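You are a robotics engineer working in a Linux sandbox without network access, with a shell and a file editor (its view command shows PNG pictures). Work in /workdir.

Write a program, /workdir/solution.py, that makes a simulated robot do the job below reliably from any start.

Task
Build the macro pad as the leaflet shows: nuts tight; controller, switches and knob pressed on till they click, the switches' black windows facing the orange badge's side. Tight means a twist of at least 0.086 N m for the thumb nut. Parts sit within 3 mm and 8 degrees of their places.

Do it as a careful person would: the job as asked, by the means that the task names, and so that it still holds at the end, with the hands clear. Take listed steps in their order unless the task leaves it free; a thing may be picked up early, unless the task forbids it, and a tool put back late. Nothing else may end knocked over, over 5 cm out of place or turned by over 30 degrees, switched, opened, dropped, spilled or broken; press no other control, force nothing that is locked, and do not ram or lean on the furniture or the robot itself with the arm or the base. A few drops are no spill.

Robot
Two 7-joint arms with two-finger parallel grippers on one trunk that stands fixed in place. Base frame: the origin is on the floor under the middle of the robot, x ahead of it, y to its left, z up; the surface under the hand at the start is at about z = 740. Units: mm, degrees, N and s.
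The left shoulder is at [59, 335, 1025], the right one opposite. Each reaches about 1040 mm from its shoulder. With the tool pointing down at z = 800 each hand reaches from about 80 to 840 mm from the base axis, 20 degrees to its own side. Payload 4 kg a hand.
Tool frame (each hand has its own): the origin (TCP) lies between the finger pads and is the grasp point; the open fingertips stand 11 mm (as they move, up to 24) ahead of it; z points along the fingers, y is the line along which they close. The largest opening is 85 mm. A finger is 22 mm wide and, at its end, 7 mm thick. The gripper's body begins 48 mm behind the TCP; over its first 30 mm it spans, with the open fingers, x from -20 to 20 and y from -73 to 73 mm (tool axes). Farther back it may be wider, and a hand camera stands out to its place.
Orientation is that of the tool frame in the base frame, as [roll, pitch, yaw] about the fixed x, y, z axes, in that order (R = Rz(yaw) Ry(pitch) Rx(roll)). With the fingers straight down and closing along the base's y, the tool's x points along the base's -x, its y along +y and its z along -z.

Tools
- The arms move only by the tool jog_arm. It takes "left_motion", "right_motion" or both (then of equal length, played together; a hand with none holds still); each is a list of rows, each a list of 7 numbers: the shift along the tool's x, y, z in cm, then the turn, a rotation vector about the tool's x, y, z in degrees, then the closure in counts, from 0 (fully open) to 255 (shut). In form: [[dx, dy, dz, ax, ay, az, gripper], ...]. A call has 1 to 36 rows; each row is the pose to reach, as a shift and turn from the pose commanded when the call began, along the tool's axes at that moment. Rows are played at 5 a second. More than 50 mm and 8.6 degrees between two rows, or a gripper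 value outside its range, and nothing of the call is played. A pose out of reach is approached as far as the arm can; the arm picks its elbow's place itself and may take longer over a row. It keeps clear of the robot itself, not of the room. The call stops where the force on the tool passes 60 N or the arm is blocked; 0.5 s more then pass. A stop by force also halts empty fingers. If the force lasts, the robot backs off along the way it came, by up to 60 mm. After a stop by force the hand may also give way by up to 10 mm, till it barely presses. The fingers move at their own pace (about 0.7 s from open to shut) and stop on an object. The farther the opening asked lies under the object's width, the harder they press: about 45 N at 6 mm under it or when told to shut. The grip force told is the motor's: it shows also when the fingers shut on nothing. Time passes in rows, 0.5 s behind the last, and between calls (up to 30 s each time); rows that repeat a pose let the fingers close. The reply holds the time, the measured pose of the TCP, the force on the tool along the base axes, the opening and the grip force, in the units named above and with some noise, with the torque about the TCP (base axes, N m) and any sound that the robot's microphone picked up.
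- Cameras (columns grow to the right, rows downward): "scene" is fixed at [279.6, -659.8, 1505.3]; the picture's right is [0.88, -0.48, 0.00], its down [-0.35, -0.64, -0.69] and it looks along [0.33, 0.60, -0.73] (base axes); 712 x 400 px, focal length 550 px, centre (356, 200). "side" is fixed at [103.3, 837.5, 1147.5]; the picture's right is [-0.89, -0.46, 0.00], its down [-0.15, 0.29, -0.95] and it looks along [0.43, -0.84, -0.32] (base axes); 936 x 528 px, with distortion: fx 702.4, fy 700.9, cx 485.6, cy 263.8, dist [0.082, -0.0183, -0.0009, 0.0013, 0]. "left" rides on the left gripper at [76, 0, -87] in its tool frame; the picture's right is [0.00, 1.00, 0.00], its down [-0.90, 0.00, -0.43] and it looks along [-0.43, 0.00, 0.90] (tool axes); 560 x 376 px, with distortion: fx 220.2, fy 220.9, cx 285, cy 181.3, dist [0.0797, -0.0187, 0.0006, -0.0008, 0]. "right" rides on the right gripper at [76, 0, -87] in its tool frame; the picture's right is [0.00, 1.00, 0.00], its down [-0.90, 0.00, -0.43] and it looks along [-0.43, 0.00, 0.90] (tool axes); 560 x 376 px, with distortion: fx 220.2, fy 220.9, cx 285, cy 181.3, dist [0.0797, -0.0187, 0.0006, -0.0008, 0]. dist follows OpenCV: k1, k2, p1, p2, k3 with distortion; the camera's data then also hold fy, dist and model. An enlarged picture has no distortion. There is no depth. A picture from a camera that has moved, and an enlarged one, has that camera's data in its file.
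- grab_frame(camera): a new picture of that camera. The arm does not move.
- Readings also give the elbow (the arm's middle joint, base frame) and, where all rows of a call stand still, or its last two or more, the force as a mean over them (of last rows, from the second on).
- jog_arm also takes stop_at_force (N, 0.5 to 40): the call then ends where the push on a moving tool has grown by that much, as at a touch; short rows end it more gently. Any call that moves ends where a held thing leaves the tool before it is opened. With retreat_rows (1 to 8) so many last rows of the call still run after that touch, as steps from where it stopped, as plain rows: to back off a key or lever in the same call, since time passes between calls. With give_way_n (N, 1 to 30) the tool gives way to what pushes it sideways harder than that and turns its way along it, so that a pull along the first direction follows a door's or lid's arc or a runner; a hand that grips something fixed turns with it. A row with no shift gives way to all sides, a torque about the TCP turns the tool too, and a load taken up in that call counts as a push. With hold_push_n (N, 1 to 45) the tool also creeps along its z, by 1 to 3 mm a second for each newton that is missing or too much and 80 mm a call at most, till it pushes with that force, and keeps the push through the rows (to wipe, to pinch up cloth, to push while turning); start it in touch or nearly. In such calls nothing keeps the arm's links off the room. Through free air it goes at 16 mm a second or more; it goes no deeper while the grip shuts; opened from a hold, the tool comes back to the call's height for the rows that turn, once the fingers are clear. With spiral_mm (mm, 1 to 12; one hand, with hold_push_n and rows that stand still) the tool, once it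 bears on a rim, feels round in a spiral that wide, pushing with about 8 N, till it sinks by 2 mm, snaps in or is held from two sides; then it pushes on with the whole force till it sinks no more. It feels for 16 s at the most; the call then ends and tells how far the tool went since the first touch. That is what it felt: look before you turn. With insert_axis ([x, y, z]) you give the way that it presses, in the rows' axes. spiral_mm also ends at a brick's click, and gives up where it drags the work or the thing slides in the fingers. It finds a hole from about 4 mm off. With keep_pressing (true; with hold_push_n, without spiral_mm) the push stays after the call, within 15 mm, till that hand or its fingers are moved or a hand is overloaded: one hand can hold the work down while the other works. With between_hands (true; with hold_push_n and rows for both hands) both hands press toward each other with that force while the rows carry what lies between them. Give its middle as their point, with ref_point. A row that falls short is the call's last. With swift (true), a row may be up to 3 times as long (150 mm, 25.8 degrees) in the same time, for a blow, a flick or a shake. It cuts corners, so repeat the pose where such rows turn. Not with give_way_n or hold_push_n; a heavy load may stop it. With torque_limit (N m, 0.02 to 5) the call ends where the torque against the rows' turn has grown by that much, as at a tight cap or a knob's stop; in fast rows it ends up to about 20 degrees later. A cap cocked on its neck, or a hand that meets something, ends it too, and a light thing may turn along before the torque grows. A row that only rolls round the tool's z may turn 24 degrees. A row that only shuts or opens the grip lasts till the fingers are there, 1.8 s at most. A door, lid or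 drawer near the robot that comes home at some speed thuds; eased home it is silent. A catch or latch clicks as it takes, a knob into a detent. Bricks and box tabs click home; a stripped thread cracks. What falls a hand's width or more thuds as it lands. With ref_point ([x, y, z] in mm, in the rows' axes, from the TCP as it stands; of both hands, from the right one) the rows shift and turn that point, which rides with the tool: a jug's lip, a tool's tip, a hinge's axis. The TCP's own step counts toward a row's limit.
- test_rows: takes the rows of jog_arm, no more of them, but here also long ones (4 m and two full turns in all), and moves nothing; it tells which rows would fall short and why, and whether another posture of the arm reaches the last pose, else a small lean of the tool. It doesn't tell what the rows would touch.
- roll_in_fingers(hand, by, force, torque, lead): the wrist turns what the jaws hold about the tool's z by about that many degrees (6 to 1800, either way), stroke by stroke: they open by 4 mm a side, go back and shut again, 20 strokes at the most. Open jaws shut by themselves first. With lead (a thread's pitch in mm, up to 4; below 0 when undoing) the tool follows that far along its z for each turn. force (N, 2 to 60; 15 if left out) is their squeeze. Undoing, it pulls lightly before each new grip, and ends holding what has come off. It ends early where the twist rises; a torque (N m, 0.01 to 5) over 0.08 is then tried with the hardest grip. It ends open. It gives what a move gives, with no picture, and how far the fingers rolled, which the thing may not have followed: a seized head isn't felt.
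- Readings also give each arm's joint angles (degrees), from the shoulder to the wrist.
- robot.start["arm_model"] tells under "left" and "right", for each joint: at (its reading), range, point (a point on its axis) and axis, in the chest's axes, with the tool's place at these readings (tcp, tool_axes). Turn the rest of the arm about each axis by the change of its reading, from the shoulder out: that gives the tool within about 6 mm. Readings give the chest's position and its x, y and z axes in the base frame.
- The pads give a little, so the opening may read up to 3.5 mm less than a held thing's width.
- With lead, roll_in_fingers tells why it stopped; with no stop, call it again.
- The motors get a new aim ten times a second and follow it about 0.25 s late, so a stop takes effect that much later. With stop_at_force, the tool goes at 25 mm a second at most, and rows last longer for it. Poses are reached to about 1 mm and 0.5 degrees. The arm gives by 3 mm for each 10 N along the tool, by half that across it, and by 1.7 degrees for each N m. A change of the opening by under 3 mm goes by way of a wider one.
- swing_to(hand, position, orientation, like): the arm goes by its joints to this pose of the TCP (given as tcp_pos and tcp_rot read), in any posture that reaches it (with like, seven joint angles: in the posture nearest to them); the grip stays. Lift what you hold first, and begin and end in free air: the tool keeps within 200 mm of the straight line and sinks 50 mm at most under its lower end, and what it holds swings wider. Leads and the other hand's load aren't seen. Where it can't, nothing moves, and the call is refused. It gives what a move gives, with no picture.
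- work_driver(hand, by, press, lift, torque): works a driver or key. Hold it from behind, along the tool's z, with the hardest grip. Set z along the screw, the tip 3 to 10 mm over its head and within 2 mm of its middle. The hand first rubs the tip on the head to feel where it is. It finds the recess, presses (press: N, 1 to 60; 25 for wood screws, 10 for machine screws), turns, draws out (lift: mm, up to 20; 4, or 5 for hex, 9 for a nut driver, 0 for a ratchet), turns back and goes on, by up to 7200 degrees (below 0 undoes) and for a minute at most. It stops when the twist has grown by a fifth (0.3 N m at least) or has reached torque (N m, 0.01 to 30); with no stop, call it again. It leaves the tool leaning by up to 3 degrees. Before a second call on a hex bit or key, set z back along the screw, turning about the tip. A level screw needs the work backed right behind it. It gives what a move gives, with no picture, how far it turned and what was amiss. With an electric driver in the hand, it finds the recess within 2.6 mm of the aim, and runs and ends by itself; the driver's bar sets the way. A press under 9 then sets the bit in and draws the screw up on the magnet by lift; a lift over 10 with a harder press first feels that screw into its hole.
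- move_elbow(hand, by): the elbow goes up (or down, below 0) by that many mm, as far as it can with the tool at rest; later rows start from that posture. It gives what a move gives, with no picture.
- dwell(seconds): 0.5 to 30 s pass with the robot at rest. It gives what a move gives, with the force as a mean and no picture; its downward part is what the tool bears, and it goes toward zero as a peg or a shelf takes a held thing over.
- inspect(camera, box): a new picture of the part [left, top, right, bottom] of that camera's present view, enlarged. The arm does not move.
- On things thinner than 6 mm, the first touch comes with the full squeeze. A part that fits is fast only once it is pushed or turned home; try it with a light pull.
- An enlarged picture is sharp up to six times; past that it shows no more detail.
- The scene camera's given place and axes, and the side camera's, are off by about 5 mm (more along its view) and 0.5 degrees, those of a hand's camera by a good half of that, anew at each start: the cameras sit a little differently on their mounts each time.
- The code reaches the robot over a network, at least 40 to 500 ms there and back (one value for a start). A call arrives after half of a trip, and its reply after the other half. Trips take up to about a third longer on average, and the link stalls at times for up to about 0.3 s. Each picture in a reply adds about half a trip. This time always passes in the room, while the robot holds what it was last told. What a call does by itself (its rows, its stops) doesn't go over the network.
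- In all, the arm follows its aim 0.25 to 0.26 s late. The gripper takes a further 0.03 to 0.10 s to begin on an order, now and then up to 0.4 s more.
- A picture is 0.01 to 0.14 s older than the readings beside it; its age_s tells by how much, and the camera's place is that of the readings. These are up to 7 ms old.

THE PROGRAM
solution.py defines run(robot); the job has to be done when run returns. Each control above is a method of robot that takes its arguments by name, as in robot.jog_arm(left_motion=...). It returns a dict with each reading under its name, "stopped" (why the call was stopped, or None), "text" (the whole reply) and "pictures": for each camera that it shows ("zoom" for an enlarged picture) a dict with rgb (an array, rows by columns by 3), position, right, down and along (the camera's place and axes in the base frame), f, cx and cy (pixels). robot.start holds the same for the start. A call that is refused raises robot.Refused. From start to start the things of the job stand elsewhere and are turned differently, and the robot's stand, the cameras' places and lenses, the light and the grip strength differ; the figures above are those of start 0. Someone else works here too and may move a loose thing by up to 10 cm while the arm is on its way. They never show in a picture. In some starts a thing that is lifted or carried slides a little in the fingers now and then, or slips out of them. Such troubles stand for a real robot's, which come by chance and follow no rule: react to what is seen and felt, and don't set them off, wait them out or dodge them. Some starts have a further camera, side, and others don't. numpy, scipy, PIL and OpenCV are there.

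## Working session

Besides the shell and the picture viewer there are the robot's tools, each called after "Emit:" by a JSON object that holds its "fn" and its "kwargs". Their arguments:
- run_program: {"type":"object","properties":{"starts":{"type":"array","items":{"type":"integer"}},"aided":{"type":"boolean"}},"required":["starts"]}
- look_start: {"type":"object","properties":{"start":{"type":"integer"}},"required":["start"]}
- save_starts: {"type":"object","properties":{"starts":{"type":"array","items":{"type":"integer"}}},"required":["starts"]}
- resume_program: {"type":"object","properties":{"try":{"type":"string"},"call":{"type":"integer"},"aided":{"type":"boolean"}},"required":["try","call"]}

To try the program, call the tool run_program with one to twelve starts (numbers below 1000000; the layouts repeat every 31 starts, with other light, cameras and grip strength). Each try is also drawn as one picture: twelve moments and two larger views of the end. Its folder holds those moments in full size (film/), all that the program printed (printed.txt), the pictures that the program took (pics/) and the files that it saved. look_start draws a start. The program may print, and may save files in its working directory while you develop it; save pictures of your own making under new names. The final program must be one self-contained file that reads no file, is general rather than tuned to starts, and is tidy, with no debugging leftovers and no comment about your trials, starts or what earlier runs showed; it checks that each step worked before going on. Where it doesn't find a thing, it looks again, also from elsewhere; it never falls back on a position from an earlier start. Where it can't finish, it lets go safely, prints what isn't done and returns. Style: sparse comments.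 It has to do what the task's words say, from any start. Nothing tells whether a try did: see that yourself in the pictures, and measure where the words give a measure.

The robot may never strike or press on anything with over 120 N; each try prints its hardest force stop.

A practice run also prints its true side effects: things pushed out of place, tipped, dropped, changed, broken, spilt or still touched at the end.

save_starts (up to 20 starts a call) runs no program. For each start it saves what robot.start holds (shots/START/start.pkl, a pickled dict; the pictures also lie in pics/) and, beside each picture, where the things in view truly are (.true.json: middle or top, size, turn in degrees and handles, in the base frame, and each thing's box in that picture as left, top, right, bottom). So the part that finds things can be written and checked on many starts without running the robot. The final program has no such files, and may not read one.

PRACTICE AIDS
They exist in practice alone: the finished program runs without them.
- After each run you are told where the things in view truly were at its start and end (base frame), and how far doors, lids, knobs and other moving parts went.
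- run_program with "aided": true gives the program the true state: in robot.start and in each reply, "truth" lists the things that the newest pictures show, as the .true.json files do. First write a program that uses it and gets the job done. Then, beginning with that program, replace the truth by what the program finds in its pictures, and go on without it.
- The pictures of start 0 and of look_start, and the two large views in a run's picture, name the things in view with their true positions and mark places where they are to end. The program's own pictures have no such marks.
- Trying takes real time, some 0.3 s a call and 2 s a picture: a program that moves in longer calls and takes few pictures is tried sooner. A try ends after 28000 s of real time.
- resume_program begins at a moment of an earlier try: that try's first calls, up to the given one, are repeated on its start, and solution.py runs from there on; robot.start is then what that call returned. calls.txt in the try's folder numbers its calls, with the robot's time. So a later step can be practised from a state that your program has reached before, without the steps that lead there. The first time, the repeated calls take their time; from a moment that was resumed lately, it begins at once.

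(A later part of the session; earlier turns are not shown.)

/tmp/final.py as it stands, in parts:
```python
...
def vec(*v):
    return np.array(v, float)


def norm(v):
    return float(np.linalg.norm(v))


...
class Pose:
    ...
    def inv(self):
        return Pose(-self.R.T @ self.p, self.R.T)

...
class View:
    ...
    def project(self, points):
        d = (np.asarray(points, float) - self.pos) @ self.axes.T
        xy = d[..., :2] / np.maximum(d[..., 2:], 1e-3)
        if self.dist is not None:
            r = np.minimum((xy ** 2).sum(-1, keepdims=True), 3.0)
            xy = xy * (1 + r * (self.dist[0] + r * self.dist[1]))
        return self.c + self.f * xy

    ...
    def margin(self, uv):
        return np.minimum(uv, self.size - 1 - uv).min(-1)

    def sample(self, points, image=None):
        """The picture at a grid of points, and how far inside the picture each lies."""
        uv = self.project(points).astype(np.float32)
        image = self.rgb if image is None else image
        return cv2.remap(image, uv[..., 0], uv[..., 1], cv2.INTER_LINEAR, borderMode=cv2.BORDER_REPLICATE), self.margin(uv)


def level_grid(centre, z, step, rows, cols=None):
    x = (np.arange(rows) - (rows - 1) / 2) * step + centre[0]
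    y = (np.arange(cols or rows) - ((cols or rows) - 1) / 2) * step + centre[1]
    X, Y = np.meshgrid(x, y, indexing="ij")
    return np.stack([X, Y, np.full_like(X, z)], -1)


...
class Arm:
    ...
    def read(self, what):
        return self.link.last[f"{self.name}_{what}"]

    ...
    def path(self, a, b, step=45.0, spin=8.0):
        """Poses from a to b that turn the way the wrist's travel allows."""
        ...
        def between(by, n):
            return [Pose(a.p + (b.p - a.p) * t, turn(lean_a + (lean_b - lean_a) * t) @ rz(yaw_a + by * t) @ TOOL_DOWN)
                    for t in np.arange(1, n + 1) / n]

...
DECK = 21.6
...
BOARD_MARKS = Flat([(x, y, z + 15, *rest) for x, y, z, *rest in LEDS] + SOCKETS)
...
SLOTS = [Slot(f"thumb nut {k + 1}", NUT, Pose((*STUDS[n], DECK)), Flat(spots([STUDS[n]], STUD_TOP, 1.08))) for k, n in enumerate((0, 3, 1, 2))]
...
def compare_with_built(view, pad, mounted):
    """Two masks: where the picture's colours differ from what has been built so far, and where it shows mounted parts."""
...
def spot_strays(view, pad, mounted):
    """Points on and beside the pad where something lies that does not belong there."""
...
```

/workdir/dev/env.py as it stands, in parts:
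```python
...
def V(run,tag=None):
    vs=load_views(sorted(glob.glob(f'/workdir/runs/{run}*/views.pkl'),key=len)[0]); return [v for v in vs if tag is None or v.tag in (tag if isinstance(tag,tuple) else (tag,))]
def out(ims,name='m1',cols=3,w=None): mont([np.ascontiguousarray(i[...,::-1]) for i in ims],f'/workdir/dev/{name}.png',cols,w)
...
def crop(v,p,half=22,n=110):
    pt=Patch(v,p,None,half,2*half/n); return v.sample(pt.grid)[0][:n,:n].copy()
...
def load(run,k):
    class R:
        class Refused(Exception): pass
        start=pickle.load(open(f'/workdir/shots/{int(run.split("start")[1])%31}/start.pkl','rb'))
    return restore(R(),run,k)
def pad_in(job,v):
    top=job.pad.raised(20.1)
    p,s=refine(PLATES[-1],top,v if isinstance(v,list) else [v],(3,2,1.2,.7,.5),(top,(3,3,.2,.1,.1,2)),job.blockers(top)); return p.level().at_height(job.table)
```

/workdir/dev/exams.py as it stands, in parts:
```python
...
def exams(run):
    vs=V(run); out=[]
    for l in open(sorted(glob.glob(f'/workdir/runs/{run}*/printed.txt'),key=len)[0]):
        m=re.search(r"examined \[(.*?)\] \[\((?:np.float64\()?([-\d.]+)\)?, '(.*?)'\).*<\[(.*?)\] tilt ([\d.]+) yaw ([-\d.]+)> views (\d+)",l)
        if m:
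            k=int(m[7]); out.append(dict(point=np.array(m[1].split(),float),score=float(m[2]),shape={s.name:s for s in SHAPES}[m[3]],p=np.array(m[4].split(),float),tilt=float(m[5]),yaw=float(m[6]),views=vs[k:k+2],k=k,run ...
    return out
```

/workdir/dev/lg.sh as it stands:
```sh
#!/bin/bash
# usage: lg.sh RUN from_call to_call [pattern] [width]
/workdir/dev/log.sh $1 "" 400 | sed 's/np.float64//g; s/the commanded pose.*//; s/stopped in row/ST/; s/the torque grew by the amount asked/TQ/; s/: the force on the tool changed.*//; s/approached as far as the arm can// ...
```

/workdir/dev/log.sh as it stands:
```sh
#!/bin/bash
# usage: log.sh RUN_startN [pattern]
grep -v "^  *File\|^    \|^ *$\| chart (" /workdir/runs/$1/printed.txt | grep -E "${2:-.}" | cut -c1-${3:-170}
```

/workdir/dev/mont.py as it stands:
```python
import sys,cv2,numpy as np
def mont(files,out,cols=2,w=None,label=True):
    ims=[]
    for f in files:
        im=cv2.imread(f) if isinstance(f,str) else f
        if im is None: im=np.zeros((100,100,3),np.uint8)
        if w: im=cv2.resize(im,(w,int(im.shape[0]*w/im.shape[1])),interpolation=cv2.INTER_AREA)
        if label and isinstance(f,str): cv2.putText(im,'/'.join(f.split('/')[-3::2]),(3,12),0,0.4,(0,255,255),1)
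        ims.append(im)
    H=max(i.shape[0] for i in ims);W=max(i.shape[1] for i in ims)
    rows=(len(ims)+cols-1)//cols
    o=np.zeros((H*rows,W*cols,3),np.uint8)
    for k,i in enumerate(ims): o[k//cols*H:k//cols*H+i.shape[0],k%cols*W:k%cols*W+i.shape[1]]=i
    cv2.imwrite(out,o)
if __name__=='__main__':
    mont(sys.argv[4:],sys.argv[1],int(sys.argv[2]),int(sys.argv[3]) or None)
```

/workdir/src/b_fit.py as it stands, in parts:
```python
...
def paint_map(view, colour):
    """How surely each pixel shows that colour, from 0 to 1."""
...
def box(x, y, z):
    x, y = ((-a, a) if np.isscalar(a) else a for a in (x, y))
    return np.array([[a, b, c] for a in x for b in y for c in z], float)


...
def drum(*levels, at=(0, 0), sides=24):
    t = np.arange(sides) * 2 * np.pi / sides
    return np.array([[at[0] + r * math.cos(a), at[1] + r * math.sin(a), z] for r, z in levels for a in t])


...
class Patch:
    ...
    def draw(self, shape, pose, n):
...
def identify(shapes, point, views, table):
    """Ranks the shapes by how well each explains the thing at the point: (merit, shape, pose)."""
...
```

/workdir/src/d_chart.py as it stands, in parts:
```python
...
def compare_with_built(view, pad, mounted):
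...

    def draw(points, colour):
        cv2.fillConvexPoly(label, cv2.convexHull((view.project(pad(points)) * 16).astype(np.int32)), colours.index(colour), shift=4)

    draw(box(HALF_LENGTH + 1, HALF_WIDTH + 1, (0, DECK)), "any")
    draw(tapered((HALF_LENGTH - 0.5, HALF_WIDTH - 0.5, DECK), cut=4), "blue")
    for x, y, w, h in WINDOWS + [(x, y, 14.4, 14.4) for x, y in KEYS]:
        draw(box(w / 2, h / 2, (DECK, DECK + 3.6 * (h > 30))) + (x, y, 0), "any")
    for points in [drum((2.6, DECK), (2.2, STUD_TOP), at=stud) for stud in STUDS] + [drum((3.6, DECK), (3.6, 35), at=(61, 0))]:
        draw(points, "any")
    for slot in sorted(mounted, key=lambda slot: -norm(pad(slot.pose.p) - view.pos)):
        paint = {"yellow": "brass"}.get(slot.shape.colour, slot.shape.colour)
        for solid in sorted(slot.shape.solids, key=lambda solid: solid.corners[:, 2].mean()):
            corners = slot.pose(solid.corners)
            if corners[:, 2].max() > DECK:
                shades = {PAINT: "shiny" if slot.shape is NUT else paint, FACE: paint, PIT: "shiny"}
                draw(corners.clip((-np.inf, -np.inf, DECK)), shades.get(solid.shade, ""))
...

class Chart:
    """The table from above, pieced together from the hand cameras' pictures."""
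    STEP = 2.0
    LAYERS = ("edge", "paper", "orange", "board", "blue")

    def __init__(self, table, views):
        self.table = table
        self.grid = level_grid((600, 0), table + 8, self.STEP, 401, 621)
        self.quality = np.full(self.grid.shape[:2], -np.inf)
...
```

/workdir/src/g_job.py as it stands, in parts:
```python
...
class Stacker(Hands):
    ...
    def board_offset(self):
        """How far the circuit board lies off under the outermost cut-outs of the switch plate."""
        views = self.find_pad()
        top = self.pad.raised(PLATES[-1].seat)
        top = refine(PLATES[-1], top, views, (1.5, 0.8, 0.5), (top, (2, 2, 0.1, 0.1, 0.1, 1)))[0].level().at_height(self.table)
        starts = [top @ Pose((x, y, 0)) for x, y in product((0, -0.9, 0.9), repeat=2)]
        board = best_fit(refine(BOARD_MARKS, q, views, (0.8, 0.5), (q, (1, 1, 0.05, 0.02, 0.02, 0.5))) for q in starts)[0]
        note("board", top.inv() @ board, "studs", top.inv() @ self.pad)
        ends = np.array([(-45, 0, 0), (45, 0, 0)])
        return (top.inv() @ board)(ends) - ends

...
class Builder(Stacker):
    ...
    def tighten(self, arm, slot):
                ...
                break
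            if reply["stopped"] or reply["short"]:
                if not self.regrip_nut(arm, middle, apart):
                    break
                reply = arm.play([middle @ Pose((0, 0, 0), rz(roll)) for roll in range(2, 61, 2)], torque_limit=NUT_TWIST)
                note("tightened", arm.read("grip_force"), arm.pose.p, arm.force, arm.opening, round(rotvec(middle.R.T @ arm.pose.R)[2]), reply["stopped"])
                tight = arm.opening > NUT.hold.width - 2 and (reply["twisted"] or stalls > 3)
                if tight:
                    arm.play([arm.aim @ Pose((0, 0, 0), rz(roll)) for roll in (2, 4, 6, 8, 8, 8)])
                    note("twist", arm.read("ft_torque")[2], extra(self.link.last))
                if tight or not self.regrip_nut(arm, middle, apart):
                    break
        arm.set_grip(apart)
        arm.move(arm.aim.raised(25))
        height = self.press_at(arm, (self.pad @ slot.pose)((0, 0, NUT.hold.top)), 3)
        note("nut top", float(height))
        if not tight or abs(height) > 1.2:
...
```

```bash
cd /workdir && ls -la runs/035_start41/views.pkl; awk '/STEP 14/{f=1} f' runs/035_start41/printed.txt | head -40 | sed 's/np.float64//g' | cut -c1-190
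```

```text
-rw-r--r-- 1 agent agent 134973246 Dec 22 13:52 runs/035_start41/views.pkl
[673 1149s] STEP 14 controller call 673
[677 1154s] examined [661.39 114.39 749.7 ] [((0.99), 'controller')] <[661.1  114.66 739.91] tilt 0.1 yaw 161.6> views 120
[677 1154s] grip left final cost 0.0 3.52 lean 0.0 at [ 0.  -6.7  3.2] crowd 0.0
[683 1165s] took False 0.2 opening 17.8 force 42.1 off [ 0.41  0.84 -0.21]
[686 1169s] held [0.19 0.19 0.03] tilt 0.35 score 0.93 agree 0.78 view 122
[687 1169s] slot controller <[ 0.52  0.3  -0.  ] tilt 0.0 yaw -0.3> 0.84 view 123
[687 1169s] marks [ 0.04 -0.06 -0.  ] 0.98
[691 1173s]    SLIP stopped in row 1 (left hand): the held thing left the tool; the commanded pose i [[545.9, 81.7, 794.7], [359.5, -444.5, 931.0]]
controller: the controller slipped out of the fingers
[691 1173s] TROUBLE the controller slipped out of the fingers
[718 1201s] pad <[-0.09  0.26  0.09] tilt 0.0 yaw -0.1> 0.86
[722 1204s] examined [489.01 -81.33 749.7 ] [((0.94), 'green switch'), ((0.35), 'controller')] <[489.29 -81.09 747.86] tilt 0.0 yaw 172.7> views 139
[727 1214s] examined [654.55 -87.76 749.7 ] [((0.87), 'yellow switch'), ((0.57), 'controller'), ((0.25), 'green switch')] <[655.27 -87.45 748.24] tilt 138.4 yaw 45.6> views 141
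[731 1223s] examined [ 769.02 -131.21  749.7 ] [((0.89), 'yellow switch'), ((0.48), 'controller')] <[ 763.22 -130.9   746.56] tilt 108.4 yaw -6.7> views 143
[735 1229s] examined [622.62 -62.7  749.7 ] [((0.96), 'yellow switch'), ((0.35), 'controller')] <[622.75 -62.99 748.81] tilt 0.1 yaw -108.3> views 145
[740 1238s] examined [720.93  64.13 749.7 ] [((0.94), 'yellow switch'), ((0.27), 'controller')] <[721.02  64.37 747.14] tilt 0.0 yaw 175.0> views 147
[745 1247s] examined [ 543.46 -182.57  749.7 ] [((0.91), 'yellow switch'), ((0.5), 'controller')] <[ 544.15 -183.87  755.51] tilt 29.3 yaw 17.3> views 149
[749 1253s] examined [ 472.62 -183.37  749.7 ] [((0.87), 'yellow switch'), ((0.54), 'controller')] <[ 478.42 -182.69  746.97] tilt 109.9 yaw 15.8> views 151
[753 1258s] examined [ 430.87 -193.52  749.7 ] [((1.01), 'yellow switch'), ((0.36), 'controller')] <[ 431.06 -193.54  747.63] tilt 0.1 yaw 73.9> views 153
[757 1264s] examined [ 739.24 -251.12  749.7 ] [((0.95), 'yellow switch'), ((0.44), 'controller')] <[ 739.05 -251.24  752.05] tilt 0.1 yaw -6.5> views 155
[761 1269s] examined [ 405.75 -274.59  749.7 ] [((0.94), 'knob'), ((0.26), 'controller')] <[ 405.94 -274.89  739.76] tilt 0.1 yaw 0.6> views 157
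[765 1274s] examined [ 545.55 -386.93  749.7 ] [((0.38), 'controller')] <[ 552.9  -394.68  742.61] tilt 0.0 yaw 86.9> views 159
[769 1279s] examined [ 560.95 -387.61  749.7 ] [((0.42), 'controller')] <[ 573.93 -396.56  758.76] tilt 95.8 yaw 91.1> views 161
[773 1285s] examined [ 832.39 -315.89  749.7 ] [((0.46), 'controller'), ((0.18), 'yellow switch')] <[ 833.92 -316.01  787.73] tilt 89.8 yaw -4.0> views 163
[777 1293s] examined [623.06 -62.83 749.7 ] [((0.98), 'yellow switch'), ((0.36), 'controller')] <[622.93 -63.01 748.04] tilt 0.0 yaw -108.1> views 165
controller: no controller is in sight
[777 1293s] TROUBLE no controller is in sight
[804 1320s] pad <[-0.18 -0.11  0.07] tilt 0.0 yaw -0.1> 0.83
[808 1324s] examined [527.78 -91.01 749.7 ] [((0.9), 'green switch'), ((0.56), 'controller')] <[528.09 -90.88 748.61] tilt 0.1 yaw -115.0> views 182
[813 1334s] examined [ 627.22 -354.58  749.7 ] [((0.56), 'controller'), ((0.48), 'yellow switch'), ((0.48), 'green switch')] <[ 617.43 -364.34  747.19] tilt 81.2 yaw 97.2> views 184
[818 1348s] examined [655.05 -87.24 749.7 ] [((0.9), 'yellow switch'), ((0.59), 'controller'), ((0.23), 'green switch')] <[654.9  -87.39 748.46] tilt 138.9 yaw 141.1> views 186
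[822 1356s] examined [ 472.32 -183.69  749.7 ] [((0.89), 'yellow switch'), ((0.54), 'controller')] <[ 477.85 -182.21  746.89] tilt 108.6 yaw -169.2> views 188
[826 1364s] examined [ 431.03 -193.33  749.7 ] [((1.0), 'yellow switch'), ((0.37), 'controller')] <[ 430.96 -193.53  747.76] tilt 0.0 yaw 73.9> views 190
[830 1370s] examined [ 768.81 -130.78  749.7 ] [((0.88), 'yellow switch'), ((0.58), 'controller')] <[ 763.11 -130.57  747.24] tilt 107.6 yaw 170.7> views 192
[834 1377s] examined [622.7  -62.97 749.7 ] [((0.95), 'yellow switch'), ((0.27), 'controller')] <[622.95 -63.01 747.9 ] tilt 0.1 yaw -108.3> views 194
[840 1391s] examined [ 498.81 -451.91  749.7 ] [((0.34), 'controller')] <[ 492.8  -438.31  753.76] tilt 94.0 yaw 42.7> views 196
[846 1407s] examined [720.89  63.75 749.7 ] [((0.94), 'yellow switch'), ((0.33), 'controller')] <[720.91  64.18 747.78] tilt 0.0 yaw 175.1> views 198
[852 1421s] examined [ 543.56 -182.85  749.7 ] [((0.92), 'yellow switch'), ((0.54), 'controller')] <[ 544.03 -184.1   755.76] tilt 28.3 yaw 16.8> views 200
[856 1429s] examined [ 739.15 -251.39  749.7 ] [((0.91), 'yellow switch'), ((0.46), 'controller')] <[ 739.19 -251.26  752.71] tilt 0.1 yaw -6.3> views 202
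[860 1435s] examined [ 405.94 -274.3   749.7 ] [((0.92), 'knob'), ((0.31), 'controller')] <[ 405.64 -274.46  739.84] tilt 0.1 yaw 0.7> views 204
```

```bash
cd /workdir && dev/lg.sh 035_start44 540 640 | cut -c1-170; dev/lg.sh 035_start36 200 330 | cut -c1-150;  cat > /tmp/a.py <<'E'
exec(open('/workdir/dev/env.py').read())
job=load('035_start41',14)
vs=V('035_start41')
for v in vs[136:139]: print(v.n,v.tag,v.pos)
out([v.rgb for v in vs[136:139]]+[vs[122].rgb,vs[123].rgb],cols=3)
E
python3 /tmp/a.py
```

```text
[544 1149s] took False -0.29 opening 16.2 force 28.7 off [-0.43 -0.87 0.19]
[547 1154s] held [0.19 0.08 0.06] tilt 3.48 score 0.84 agree 0.96 view 93
[548 1154s] slot thumb nut 4 <[0.4 0.55 0.01] tilt 0.0 yaw -0.5> 0.92 view 94
[548 1154s] marks [ 0.13 -0.1 0. ] 0.62
[555 1166s] nut at 3 True [0.69 0.15 4.4 ]
[557 1178s] stroke [382.8 103.1 792.3] [-0.8 -0.6 4.1] 15.6 27.2 0 None
[558 1189s] stroke [382.8 103.3 792.3] [-1.4 -0.6 4. ] 15.8 27.3 0 None
[559 1200s] stroke [382.7 103.8 791.9] [-0.2 0.8 4. ] 15.6 26.6 0 None
[560 1211s] stroke [382.3 101.7 792.1] [-1.5 -3. 4.3] 15.7 27.2 0 None
[561 1223s] stroke [382.7 103. 792. ] [-2.9 -1.7 4.6] 15.7 27.4 0 None
[562 1234s] stroke [382.9 103.8 790. ] [-1.3 2.9 -1. ] 15.4 28.5 0 None
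[563 1246s] stroke [382.9 101.8 792.1] [-2.5 -3.2 2.4] 16.1 28.0 0 None
[564 1256s] stroke [382.5 102.9 792.2] [-0.3 -0.3 1.1] 15.6 27.3 -124 ST 29 (right hand): TQ; 
[569 1270s] tightened 30.7 [382.2 103.1 789.4] [0.7 0.7 0.5] 15.3 14 ST 8 (right hand): TQ; 
[570 1272s] twist 0.06 
[576 1282s] nut top 0.5
[576 1282s] STEP 14 controller call 576
[580 1287s] examined [537.49 -27.07 749.7 ] [((0.36), 'controller')] <[538.65 -13.83 786.28] tilt 83.7 yaw 28.1> views 95
[584 1295s] examined [ 603.72 -371.38 749.7 ] [((0.86), 'yellow switch'), ((0.54), 'controller')] <[ 603.81 -365.75 747.2 ] tilt 108.0 yaw -97.5> view
[584 1295s] TROUBLE no controller is in sight
[611 1336s] pad <[-0.91 0.87 -0.05] tilt 0.0 yaw 0.1> 0.85
[615 1342s] examined [591.21 -11.49 749.7 ] [((0.94), 'controller')] <[592.23 -11.27 739.93] tilt 0.0 yaw -78.5> views 114
[615 1342s] grip left final cost 0.0 5.35 lean 0.0 at [ 0. -6.7 3.2] crowd 0.0
[618 1349s] took False 0.1 opening 17.9 force 26.5 off [-0.6 0.29 -0.61]
[622 1358s] held [-0.09 -0.07 -0.02] tilt 0.27 score 0.94 agree 0.76 view 116
[623 1358s] slot controller <[-0.74 -0.46 0.01] tilt 0.0 yaw -0.2> 0.84 view 117
[623 1358s] marks [ 0.27 -0.18 -0. ] 0.99
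[630 1370s] SOUND heard: snap | ST 7 (left hand)
[630 1370s] pressed 8 [-0.34 -0.69 -0.2 ] [ 0.8 -0.5 -1.2]
[632 1374s] STEP 15 green switch 1 call 632
[638 1387s] examined [620.93 -92.59 749.7 ] [((0.87), 'green switch')] <[615.9 -89.95 748.57] tilt 0.1 yaw -158.3> views 118
[638 1387s] grip right final cost 0.0 3.63 lean 0.0 at [0. 0. 2.8] crowd 0.0
[211 276s] pad <[-0.61 -0.16 0.12] tilt 0.0 yaw -0.1> 0.9
[211 276s] STEP 10 thumb nut 1 call 211
[215 280s] examined [ 415.62 -117.21 749.8 ] [((0.89), 'thumb nut')] <[ 414.64 -116.74 741.38] tilt 4.9 yaw -59.7> views 68
[215 280s] grip left final cost 0.0 2.41 lean 0.0 at [0. 0. 5.5] crowd 0.0
[218 286s] took False 0.21 opening 16.2 force 40.6 off [-0.5 1.58 -0.11]
[221 291s] held [0.41 0.16 0.05] tilt 3.65 score 0.7 agree 0.94 view 70
[222 291s] slot thumb nut 1 <[-0.08 -0. 0. ] tilt 0.0 yaw 0.2> 0.87 view 71
[222 291s] marks [0.24 0.11 0. ] 0.97
[226 296s] nut at 3 True [ 0.57 -0.39 5.92]
[227 298s] nut at 8 True [ 0.57 -0.39 5.92]
[230 301s] nut at 3 True [ 0.17 -0.23 5.52]
[231 303s] nut at 8 True [0.47 0.11 5.62]
[234 305s] held [ 0.2 -0. 0.01] tilt 4.5 score 0.71 agree 0.95 view 72
[235 305s] slot thumb nut 1 <[ 0.29 -0.26 0.01] tilt 0.0 yaw 0.1> 0.86 view 73
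[235 305s] marks [ 0.26 0.06 -0. ] 0.96
[242 314s] nut at 3 True [ 0.78 -0.68 5.61]
[243 315s] nut at 8 True [ 0.78 -0.68 5.61]
[250 322s] nut at 3 True [0.7 0.04 8.01]
[251 324s] nut at 8 False [ 1.17 -0.31 5.61]
[254 326s] held [-0. 0.01 0.02] tilt 4.29 score 0.69 agree 0.95 view 74
[255 326s] slot thumb nut 1 <[-0.06 -0.2 0.01] tilt 0.0 yaw 0.1> 0.88 view 75
[255 326s] marks [ 0.18 -0.04 0. ] 0.98
[262 334s] nut at 3 True [-0.27 0.03 7.79]
[263 336s] nut at 8 True [-0.01 -0.08 5.89]
[267 340s] nut at 3 True [0.62 0.5 8.19]
[268 341s] nut at 8 True [1.27 0.23 8.39]
[269 342s] TROUBLE the thumb nut 1 did not go into its place
[271 346s] set down 1.67 lean 5.0 opening 16.2
[300 375s] pad <[ 0.11 -1.27 0.09] tilt 0.0 yaw 0.7> 0.9
[304 379s] examined [481.9 -83.25 749.8 ] [((0.91), 'thumb nut')] <[481.17 -82.7 740.06] tilt 4.4 yaw 14.1> views 91
[304 379s] grip left final cost 0.0 2.59 lean 0.0 at [0. 0. 5.5] crowd 0.0
[307 385s] took False -0.37 opening 15.7 force 37.2 off [-0.1 -1.15 0.27]
[310 390s] held [-0.4 0.13 0.03] tilt 3.28 score 0.83 agree 0.96 view 93
[311 390s] slot thumb nut 1 <[-0.05 0.23 0.01] tilt 0.0 yaw 0.1> 0.87 view 94
[311 390s] marks [ 0.18 -0.2 -0. ] 0.98
[315 395s] nut at 3 True [-0.31 -0.01 4.32]
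[317 407s] stroke [508.4 -8.2 790.9] [ 1.8 0.4 -0.2] 16.0 38.3 0 None
[318 418s] stroke [508.7 -9.9 791. ] [-0.9 -2.6 -0.3] 15.8 30.8 0 None
[319 430s] stroke [508.6 -9.4 790.5] [ 0.7 -0.5 -1.1] 16.0 31.4 0 None
[320 440s] stroke [509.5 -9.6 791.8] [-0.2 -1.2 -0.1] 16.0 30.8 0 None
[321 451s] stroke [508.7 -7.9 791.5] [-1.3 1.4 -0.8] 15.6 31.6 0 None
[322 462s] stroke [508. -7.9 791.1] [-1.7 1.3 0.5] 16.0 30.7 0 None
[323 474s] stroke [508.2 -7.8 790.3] [-3.3 1.8 1.1] 15.5 30.8 0 None
[324 484s] stroke [507.7 -9.2 792.5] [0.8 0.7 0.9] 15.5 31.3 -138 ST 29 (left hand): TQ; 
[329 498s] tightened 44.4 [507.7 -9.8 791.1] [-0.3 -0.7 -0.5] 15.6 23 ST 13 (left hand): TQ; 
[330 500s] twist 0.08 
136 peek<view_along [547.25  87.82 930.07]
137 peek<view_along [500.8   37.52 928.33]
138 peek<view_along [452.3  -10.48 927.43]
```

View /workdir/dev/m1.png

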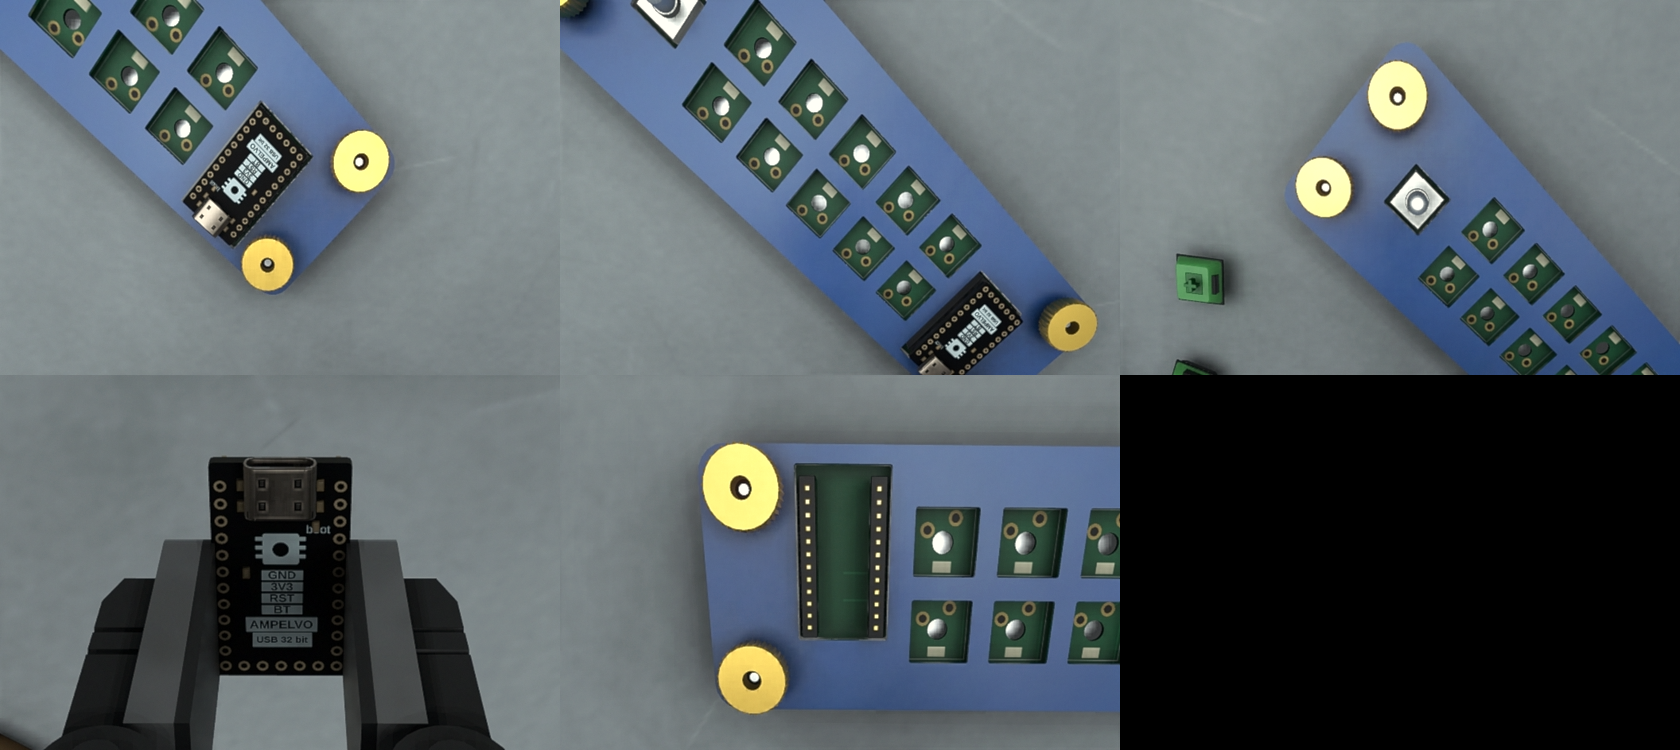

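```bash
cd /workdir && cat > /tmp/a.py <<'E'
exec(open('/workdir/dev/env.py').read())
def test(job,a,b,slot,mounted):
    pad=pad_in(job,[a,b]); point=(pad@slot.pose)(slot.shape.middle)
    for v in (a,b): v.cache['built']=compare_with_built(v,pad,mounted)[1].astype(np.uint8)
    t=time.time(); r=identify([slot.shape],point,[a,b],job.table)
    print('  ',a.n,b.n,slot.name,round(r[0][0],2),(pad@slot.pose).inv()@r[0][2],round(time.time()-t,1))
for run in ('035_start41','035_start44','035_start8','035_start36','034_start32','034_start33','034_start43'):
    job=load(run,14); vs=V(run); print(run)
    tr=[vs[k:k+3] for k in range(len(vs)-2) if all(v.tag=='peek<view_along' for v in vs[k:k+3]) and (k+3>=len(vs) or vs[k+3].tag!='peek<view_along')]
    for t in ([tr[-13]] if run.endswith('41') else [t for t in tr if t[0].n<125][-1:])+tr[-1:]:
        p=job.pad((-61,0,0)); t=sorted(t,key=lambda v:norm(v.pos-p))
        test(job,t[0],t[1],SLOTS[4],SLOTS[:4] if t[0].n<len(vs)-4 else SLOTS[:4]+SLOTS[5:])
E
python3 /tmp/a.py
```

```text
035_start41
   88 87 controller 0.79 <[ 3.43  0.14 11.28] tilt 175.4 yaw 144.8> 1.4
   564 565 controller 0.84 <[ 0.4  -0.29  0.96] tilt 0.1 yaw 0.4> 1.4
035_start44
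   113 112 controller 0.75 <[ 0.94 -1.21  3.35] tilt 166.2 yaw 17.7> 1.4
   172 171 controller 0.82 <[ 0.97 -0.31 -0.89] tilt 0.0 yaw 0.2> 1.5
035_start8
   82 81 controller 0.8 <[ 1.67 -0.98 13.1 ] tilt 147.6 yaw 151.5> 1.4
   182 181 controller 0.64 <[ 0.31 -0.47  0.66] tilt 3.4 yaw -0.1> 1.3
035_start36
   109 108 controller 0.7 <[ 2.92 -2.91  6.65] tilt 152.9 yaw -43.3> 1.3
   201 200 controller 0.88 <[ 0.36 -0.49 -0.92] tilt 0.0 yaw -0.1> 1.4
034_start32
   123 122 controller 0.83 <[ 0.48 -2.35  6.3 ] tilt 12.5 yaw -0.4> 1.4
   259 258 controller 0.59 <[-1.48 -2.78  7.28] tilt 19.7 yaw -1.6> 1.4
034_start33
   126 125 controller 0.83 <[-0.47 -2.6   9.71] tilt 15.3 yaw -0.4> 1.4
   198 197 controller 0.88 <[ 0.33 -0.18 -0.44] tilt 0.0 yaw -0.3> 1.4
034_start43
   111 112 controller 0.57 <[-0.58 -1.75 16.16] tilt 171.8 yaw -101.9> 1.4
   315 314 controller 0.8 <[ 0.18 -0.1  -0.24] tilt 0.0 yaw -0.1> 1.4
```

```bash
cd /workdir && cat > /tmp/e.py <<'E'
import sys; sys.path.insert(0,'/workdir/dev'); from ed import *
rep('d_chart','''    for points in [drum((2.6, DECK)''','''    sight = pad.inv()(view.pos) - BETWEEN_SOCKETS
    draw(box(max(5.3 - 4.3 * abs(sight[0] / sight[2]), 0), 11, (0,)) + BETWEEN_SOCKETS, "green")
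    for points in [drum((2.6, DECK)''')
rep('c_parts','''
LEDS =''','''BETWEEN_SOCKETS = vec(-61.1, 5.8, 21)
LEDS =''')
rep('c_parts','''

BOARD_MARKS''','''
BOARD_MARKS''')
rep('g_job','(2, 4, 6, 8, 8, 8)','(2, 4, 6, 8, 10, 12, 12)')
E
python3 /tmp/e.py; cat > /tmp/a.py <<'E'
exec(open('/workdir/dev/env.py').read())
ims=[]
for f in sorted(glob.glob('/workdir/runs/03*/views.pkl')+glob.glob('/workdir/runs/029*/views.pkl')):
    run=f.split('/')[-2]
    if not os.path.exists(f'/workdir/runs/{run}/state_10.pkl'): continue
    job=load(run,10); vs=V(run); o=[]
    tr=[vs[k:k+3] for k in range(len(vs)-2) if all(v.tag=='peek<view_along' for v in vs[k:k+3]) and (k+3>=len(vs) or vs[k+3].tag!='peek<view_along') and 'survey' in vs[k-1].tag]
    n15=pickle.load(open(f'/workdir/runs/{run}/state_15.pkl','rb'))[-1] if os.path.exists(f'/workdir/runs/{run}/state_15.pkl') else 999
    for t in tr[:4]:
        pad=pad_in(job,t); r=[]
        for v in t:
            g=pad(level_grid(BETWEEN_SOCKETS,21,1,5,21))
            if v.margin(v.project(g)).min()>0:
                r.append(round(float(np.percentile(v.sample(g,paint_map(v,'green'))[0],15)),2))
                r+=[round(a) for a,p in spot_strays(v,pad,[]) if norm(pad.inv()(p)[:2]-BETWEEN_SOCKETS[:2])<13]
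                if t[0].n<n15 and len(r)>1 and isinstance(r[-1],int): ims.append(crop(v,pad(BETWEEN_SOCKETS),30,200))
        o.append(('M' if t[0].n>=n15 else 'e',r))
    print(run,o)
out(ims,cols=8)
E
python3 /tmp/a.py
```

```text
032_start0 [('e', [0.81, 1.0]), ('e', [0.81, 1.0])]
032_start4 [('e', [0.83]), ('e', [0.8])]
033_start14 [('e', [0.87])]
033_start6 [('e', [0.96, 0.65]), ('M', [0.0, 270, 0.0, 407]), ('M', [0.0, 273, 0.0, 404])]
034_start32 [('e', [0.19, 370]), ('M', [0.0, 426]), ('M', [0.0, 428]), ('M', [0.0, 423])]
034_start33 [('e', [1.0, 0.84]), ('M', [0.0, 440]), ('M', [0.0, 441])]
034_start43 [('e', [0.59]), ('e', [0.59]), ('M', [0.0, 383]), ('M', [0.0, 388])]
035_start36 [('e', [1.0, 0.21, 130]), ('e', [0.93, 0.18, 280]), ('M', [0.0, 272])]
035_start41 [('e', [1.0, 0.37, 45]), ('e', [1.0, 0.35, 59]), ('e', [0.0, 419, 0.0, 181]), ('e', [0.0, 183, 0.0, 426])]
035_start44 [('e', [0.51, 0.16, 339]), ('e', [0.5, 0.11, 403])]
035_start8 [('e', [1.0, 0.57]), ('M', [0.0, 141, 0.0, 446])]
```

```bash
cd /workdir && cat > /tmp/e.py <<'E'
import sys; sys.path.insert(0,'/workdir/dev'); from ed import *
between('d_chart','''    sight = pad.inv()(view.pos) - BETWEEN''','''    for points in [drum((2.6, DECK)''','')
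rep('c_parts','''BETWEEN_SOCKETS = vec(-61.1, 5.8, 21)
''','')
rep('d_chart','''class Chart:''','''def socket_green(views, pad):
    """How green the board looks between the controller's sockets: near zero where something covers it."""
    strip = pad(level_grid((-61.1, 5.8), DECK, 1, 3, 21))
    view = min(views, key=lambda view: norm(view.pos - strip[1, 10]))
    return float(np.median(np.log(view.sample(strip)[0] + 12.0) @ vec(-0.5, 1, -0.5)))


class Chart:''')
E
python3 /tmp/e.py; cat > /tmp/a.py <<'E'
exec(open('/workdir/dev/env.py').read())
for f in sorted(glob.glob('/workdir/runs/03*/views.pkl')+glob.glob('/workdir/runs/029*/views.pkl')):
    run=f.split('/')[-2]
    if not os.path.exists(f'/workdir/runs/{run}/state_9.pkl'): continue
    job=load(run,9); vs=V(run); o=[]
    n8=pickle.load(open(f'/workdir/runs/{run}/state_8.pkl','rb'))[-1]
    tr=[vs[k:k+3] for k in range(n8,len(vs)-2) if all(v.tag=='peek<view_along' for v in vs[k:k+3]) and (k+3>=len(vs) or vs[k+3].tag!='peek<view_along')]
    n15=pickle.load(open(f'/workdir/runs/{run}/state_15.pkl','rb'))[-1] if os.path.exists(f'/workdir/runs/{run}/state_15.pkl') else 999
    for t in tr[:7]:
        o.append(('M' if t[0].n>=n15 else 'e')+str(round(socket_green(t,pad_in(job,t)),2)))
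    print(run,*o)
E
python3 /tmp/a.py
```

```text
029_start0 e0.34
029_start6 e0.36
029_start8 e0.3
029_start9 e0.34
032_start0 e0.33 e0.34 e0.34 M0.03
032_start4 e0.37 e0.34 e0.33 M0.04
033_start14 e0.35 e0.35 M0.03
033_start6 e0.37 e0.32 M0.03 M0.03 M0.03
034_start32 e0.24 e0.24 M0.02 M0.03 M0.02 M0.02 M0.02
034_start33 e0.35 e0.35 M0.04 M0.04 M0.03
034_start43 e0.31 e0.3 e0.3 M0.04 M0.04 M0.04 M0.04
035_start36 e0.24 e0.23 e0.22 e0.23 e0.23 e0.23 M0.03
035_start41 e0.28 e0.27 e0.27 e0.3 e0.29 e0.26 e0.04
035_start44 e0.25 e0.23 e0.24 e0.23 e0.25 e0.23 M0.04
035_start8 e0.29 e0.3 e0.27 e0.3 e0.3 M0.04 M0.03
```

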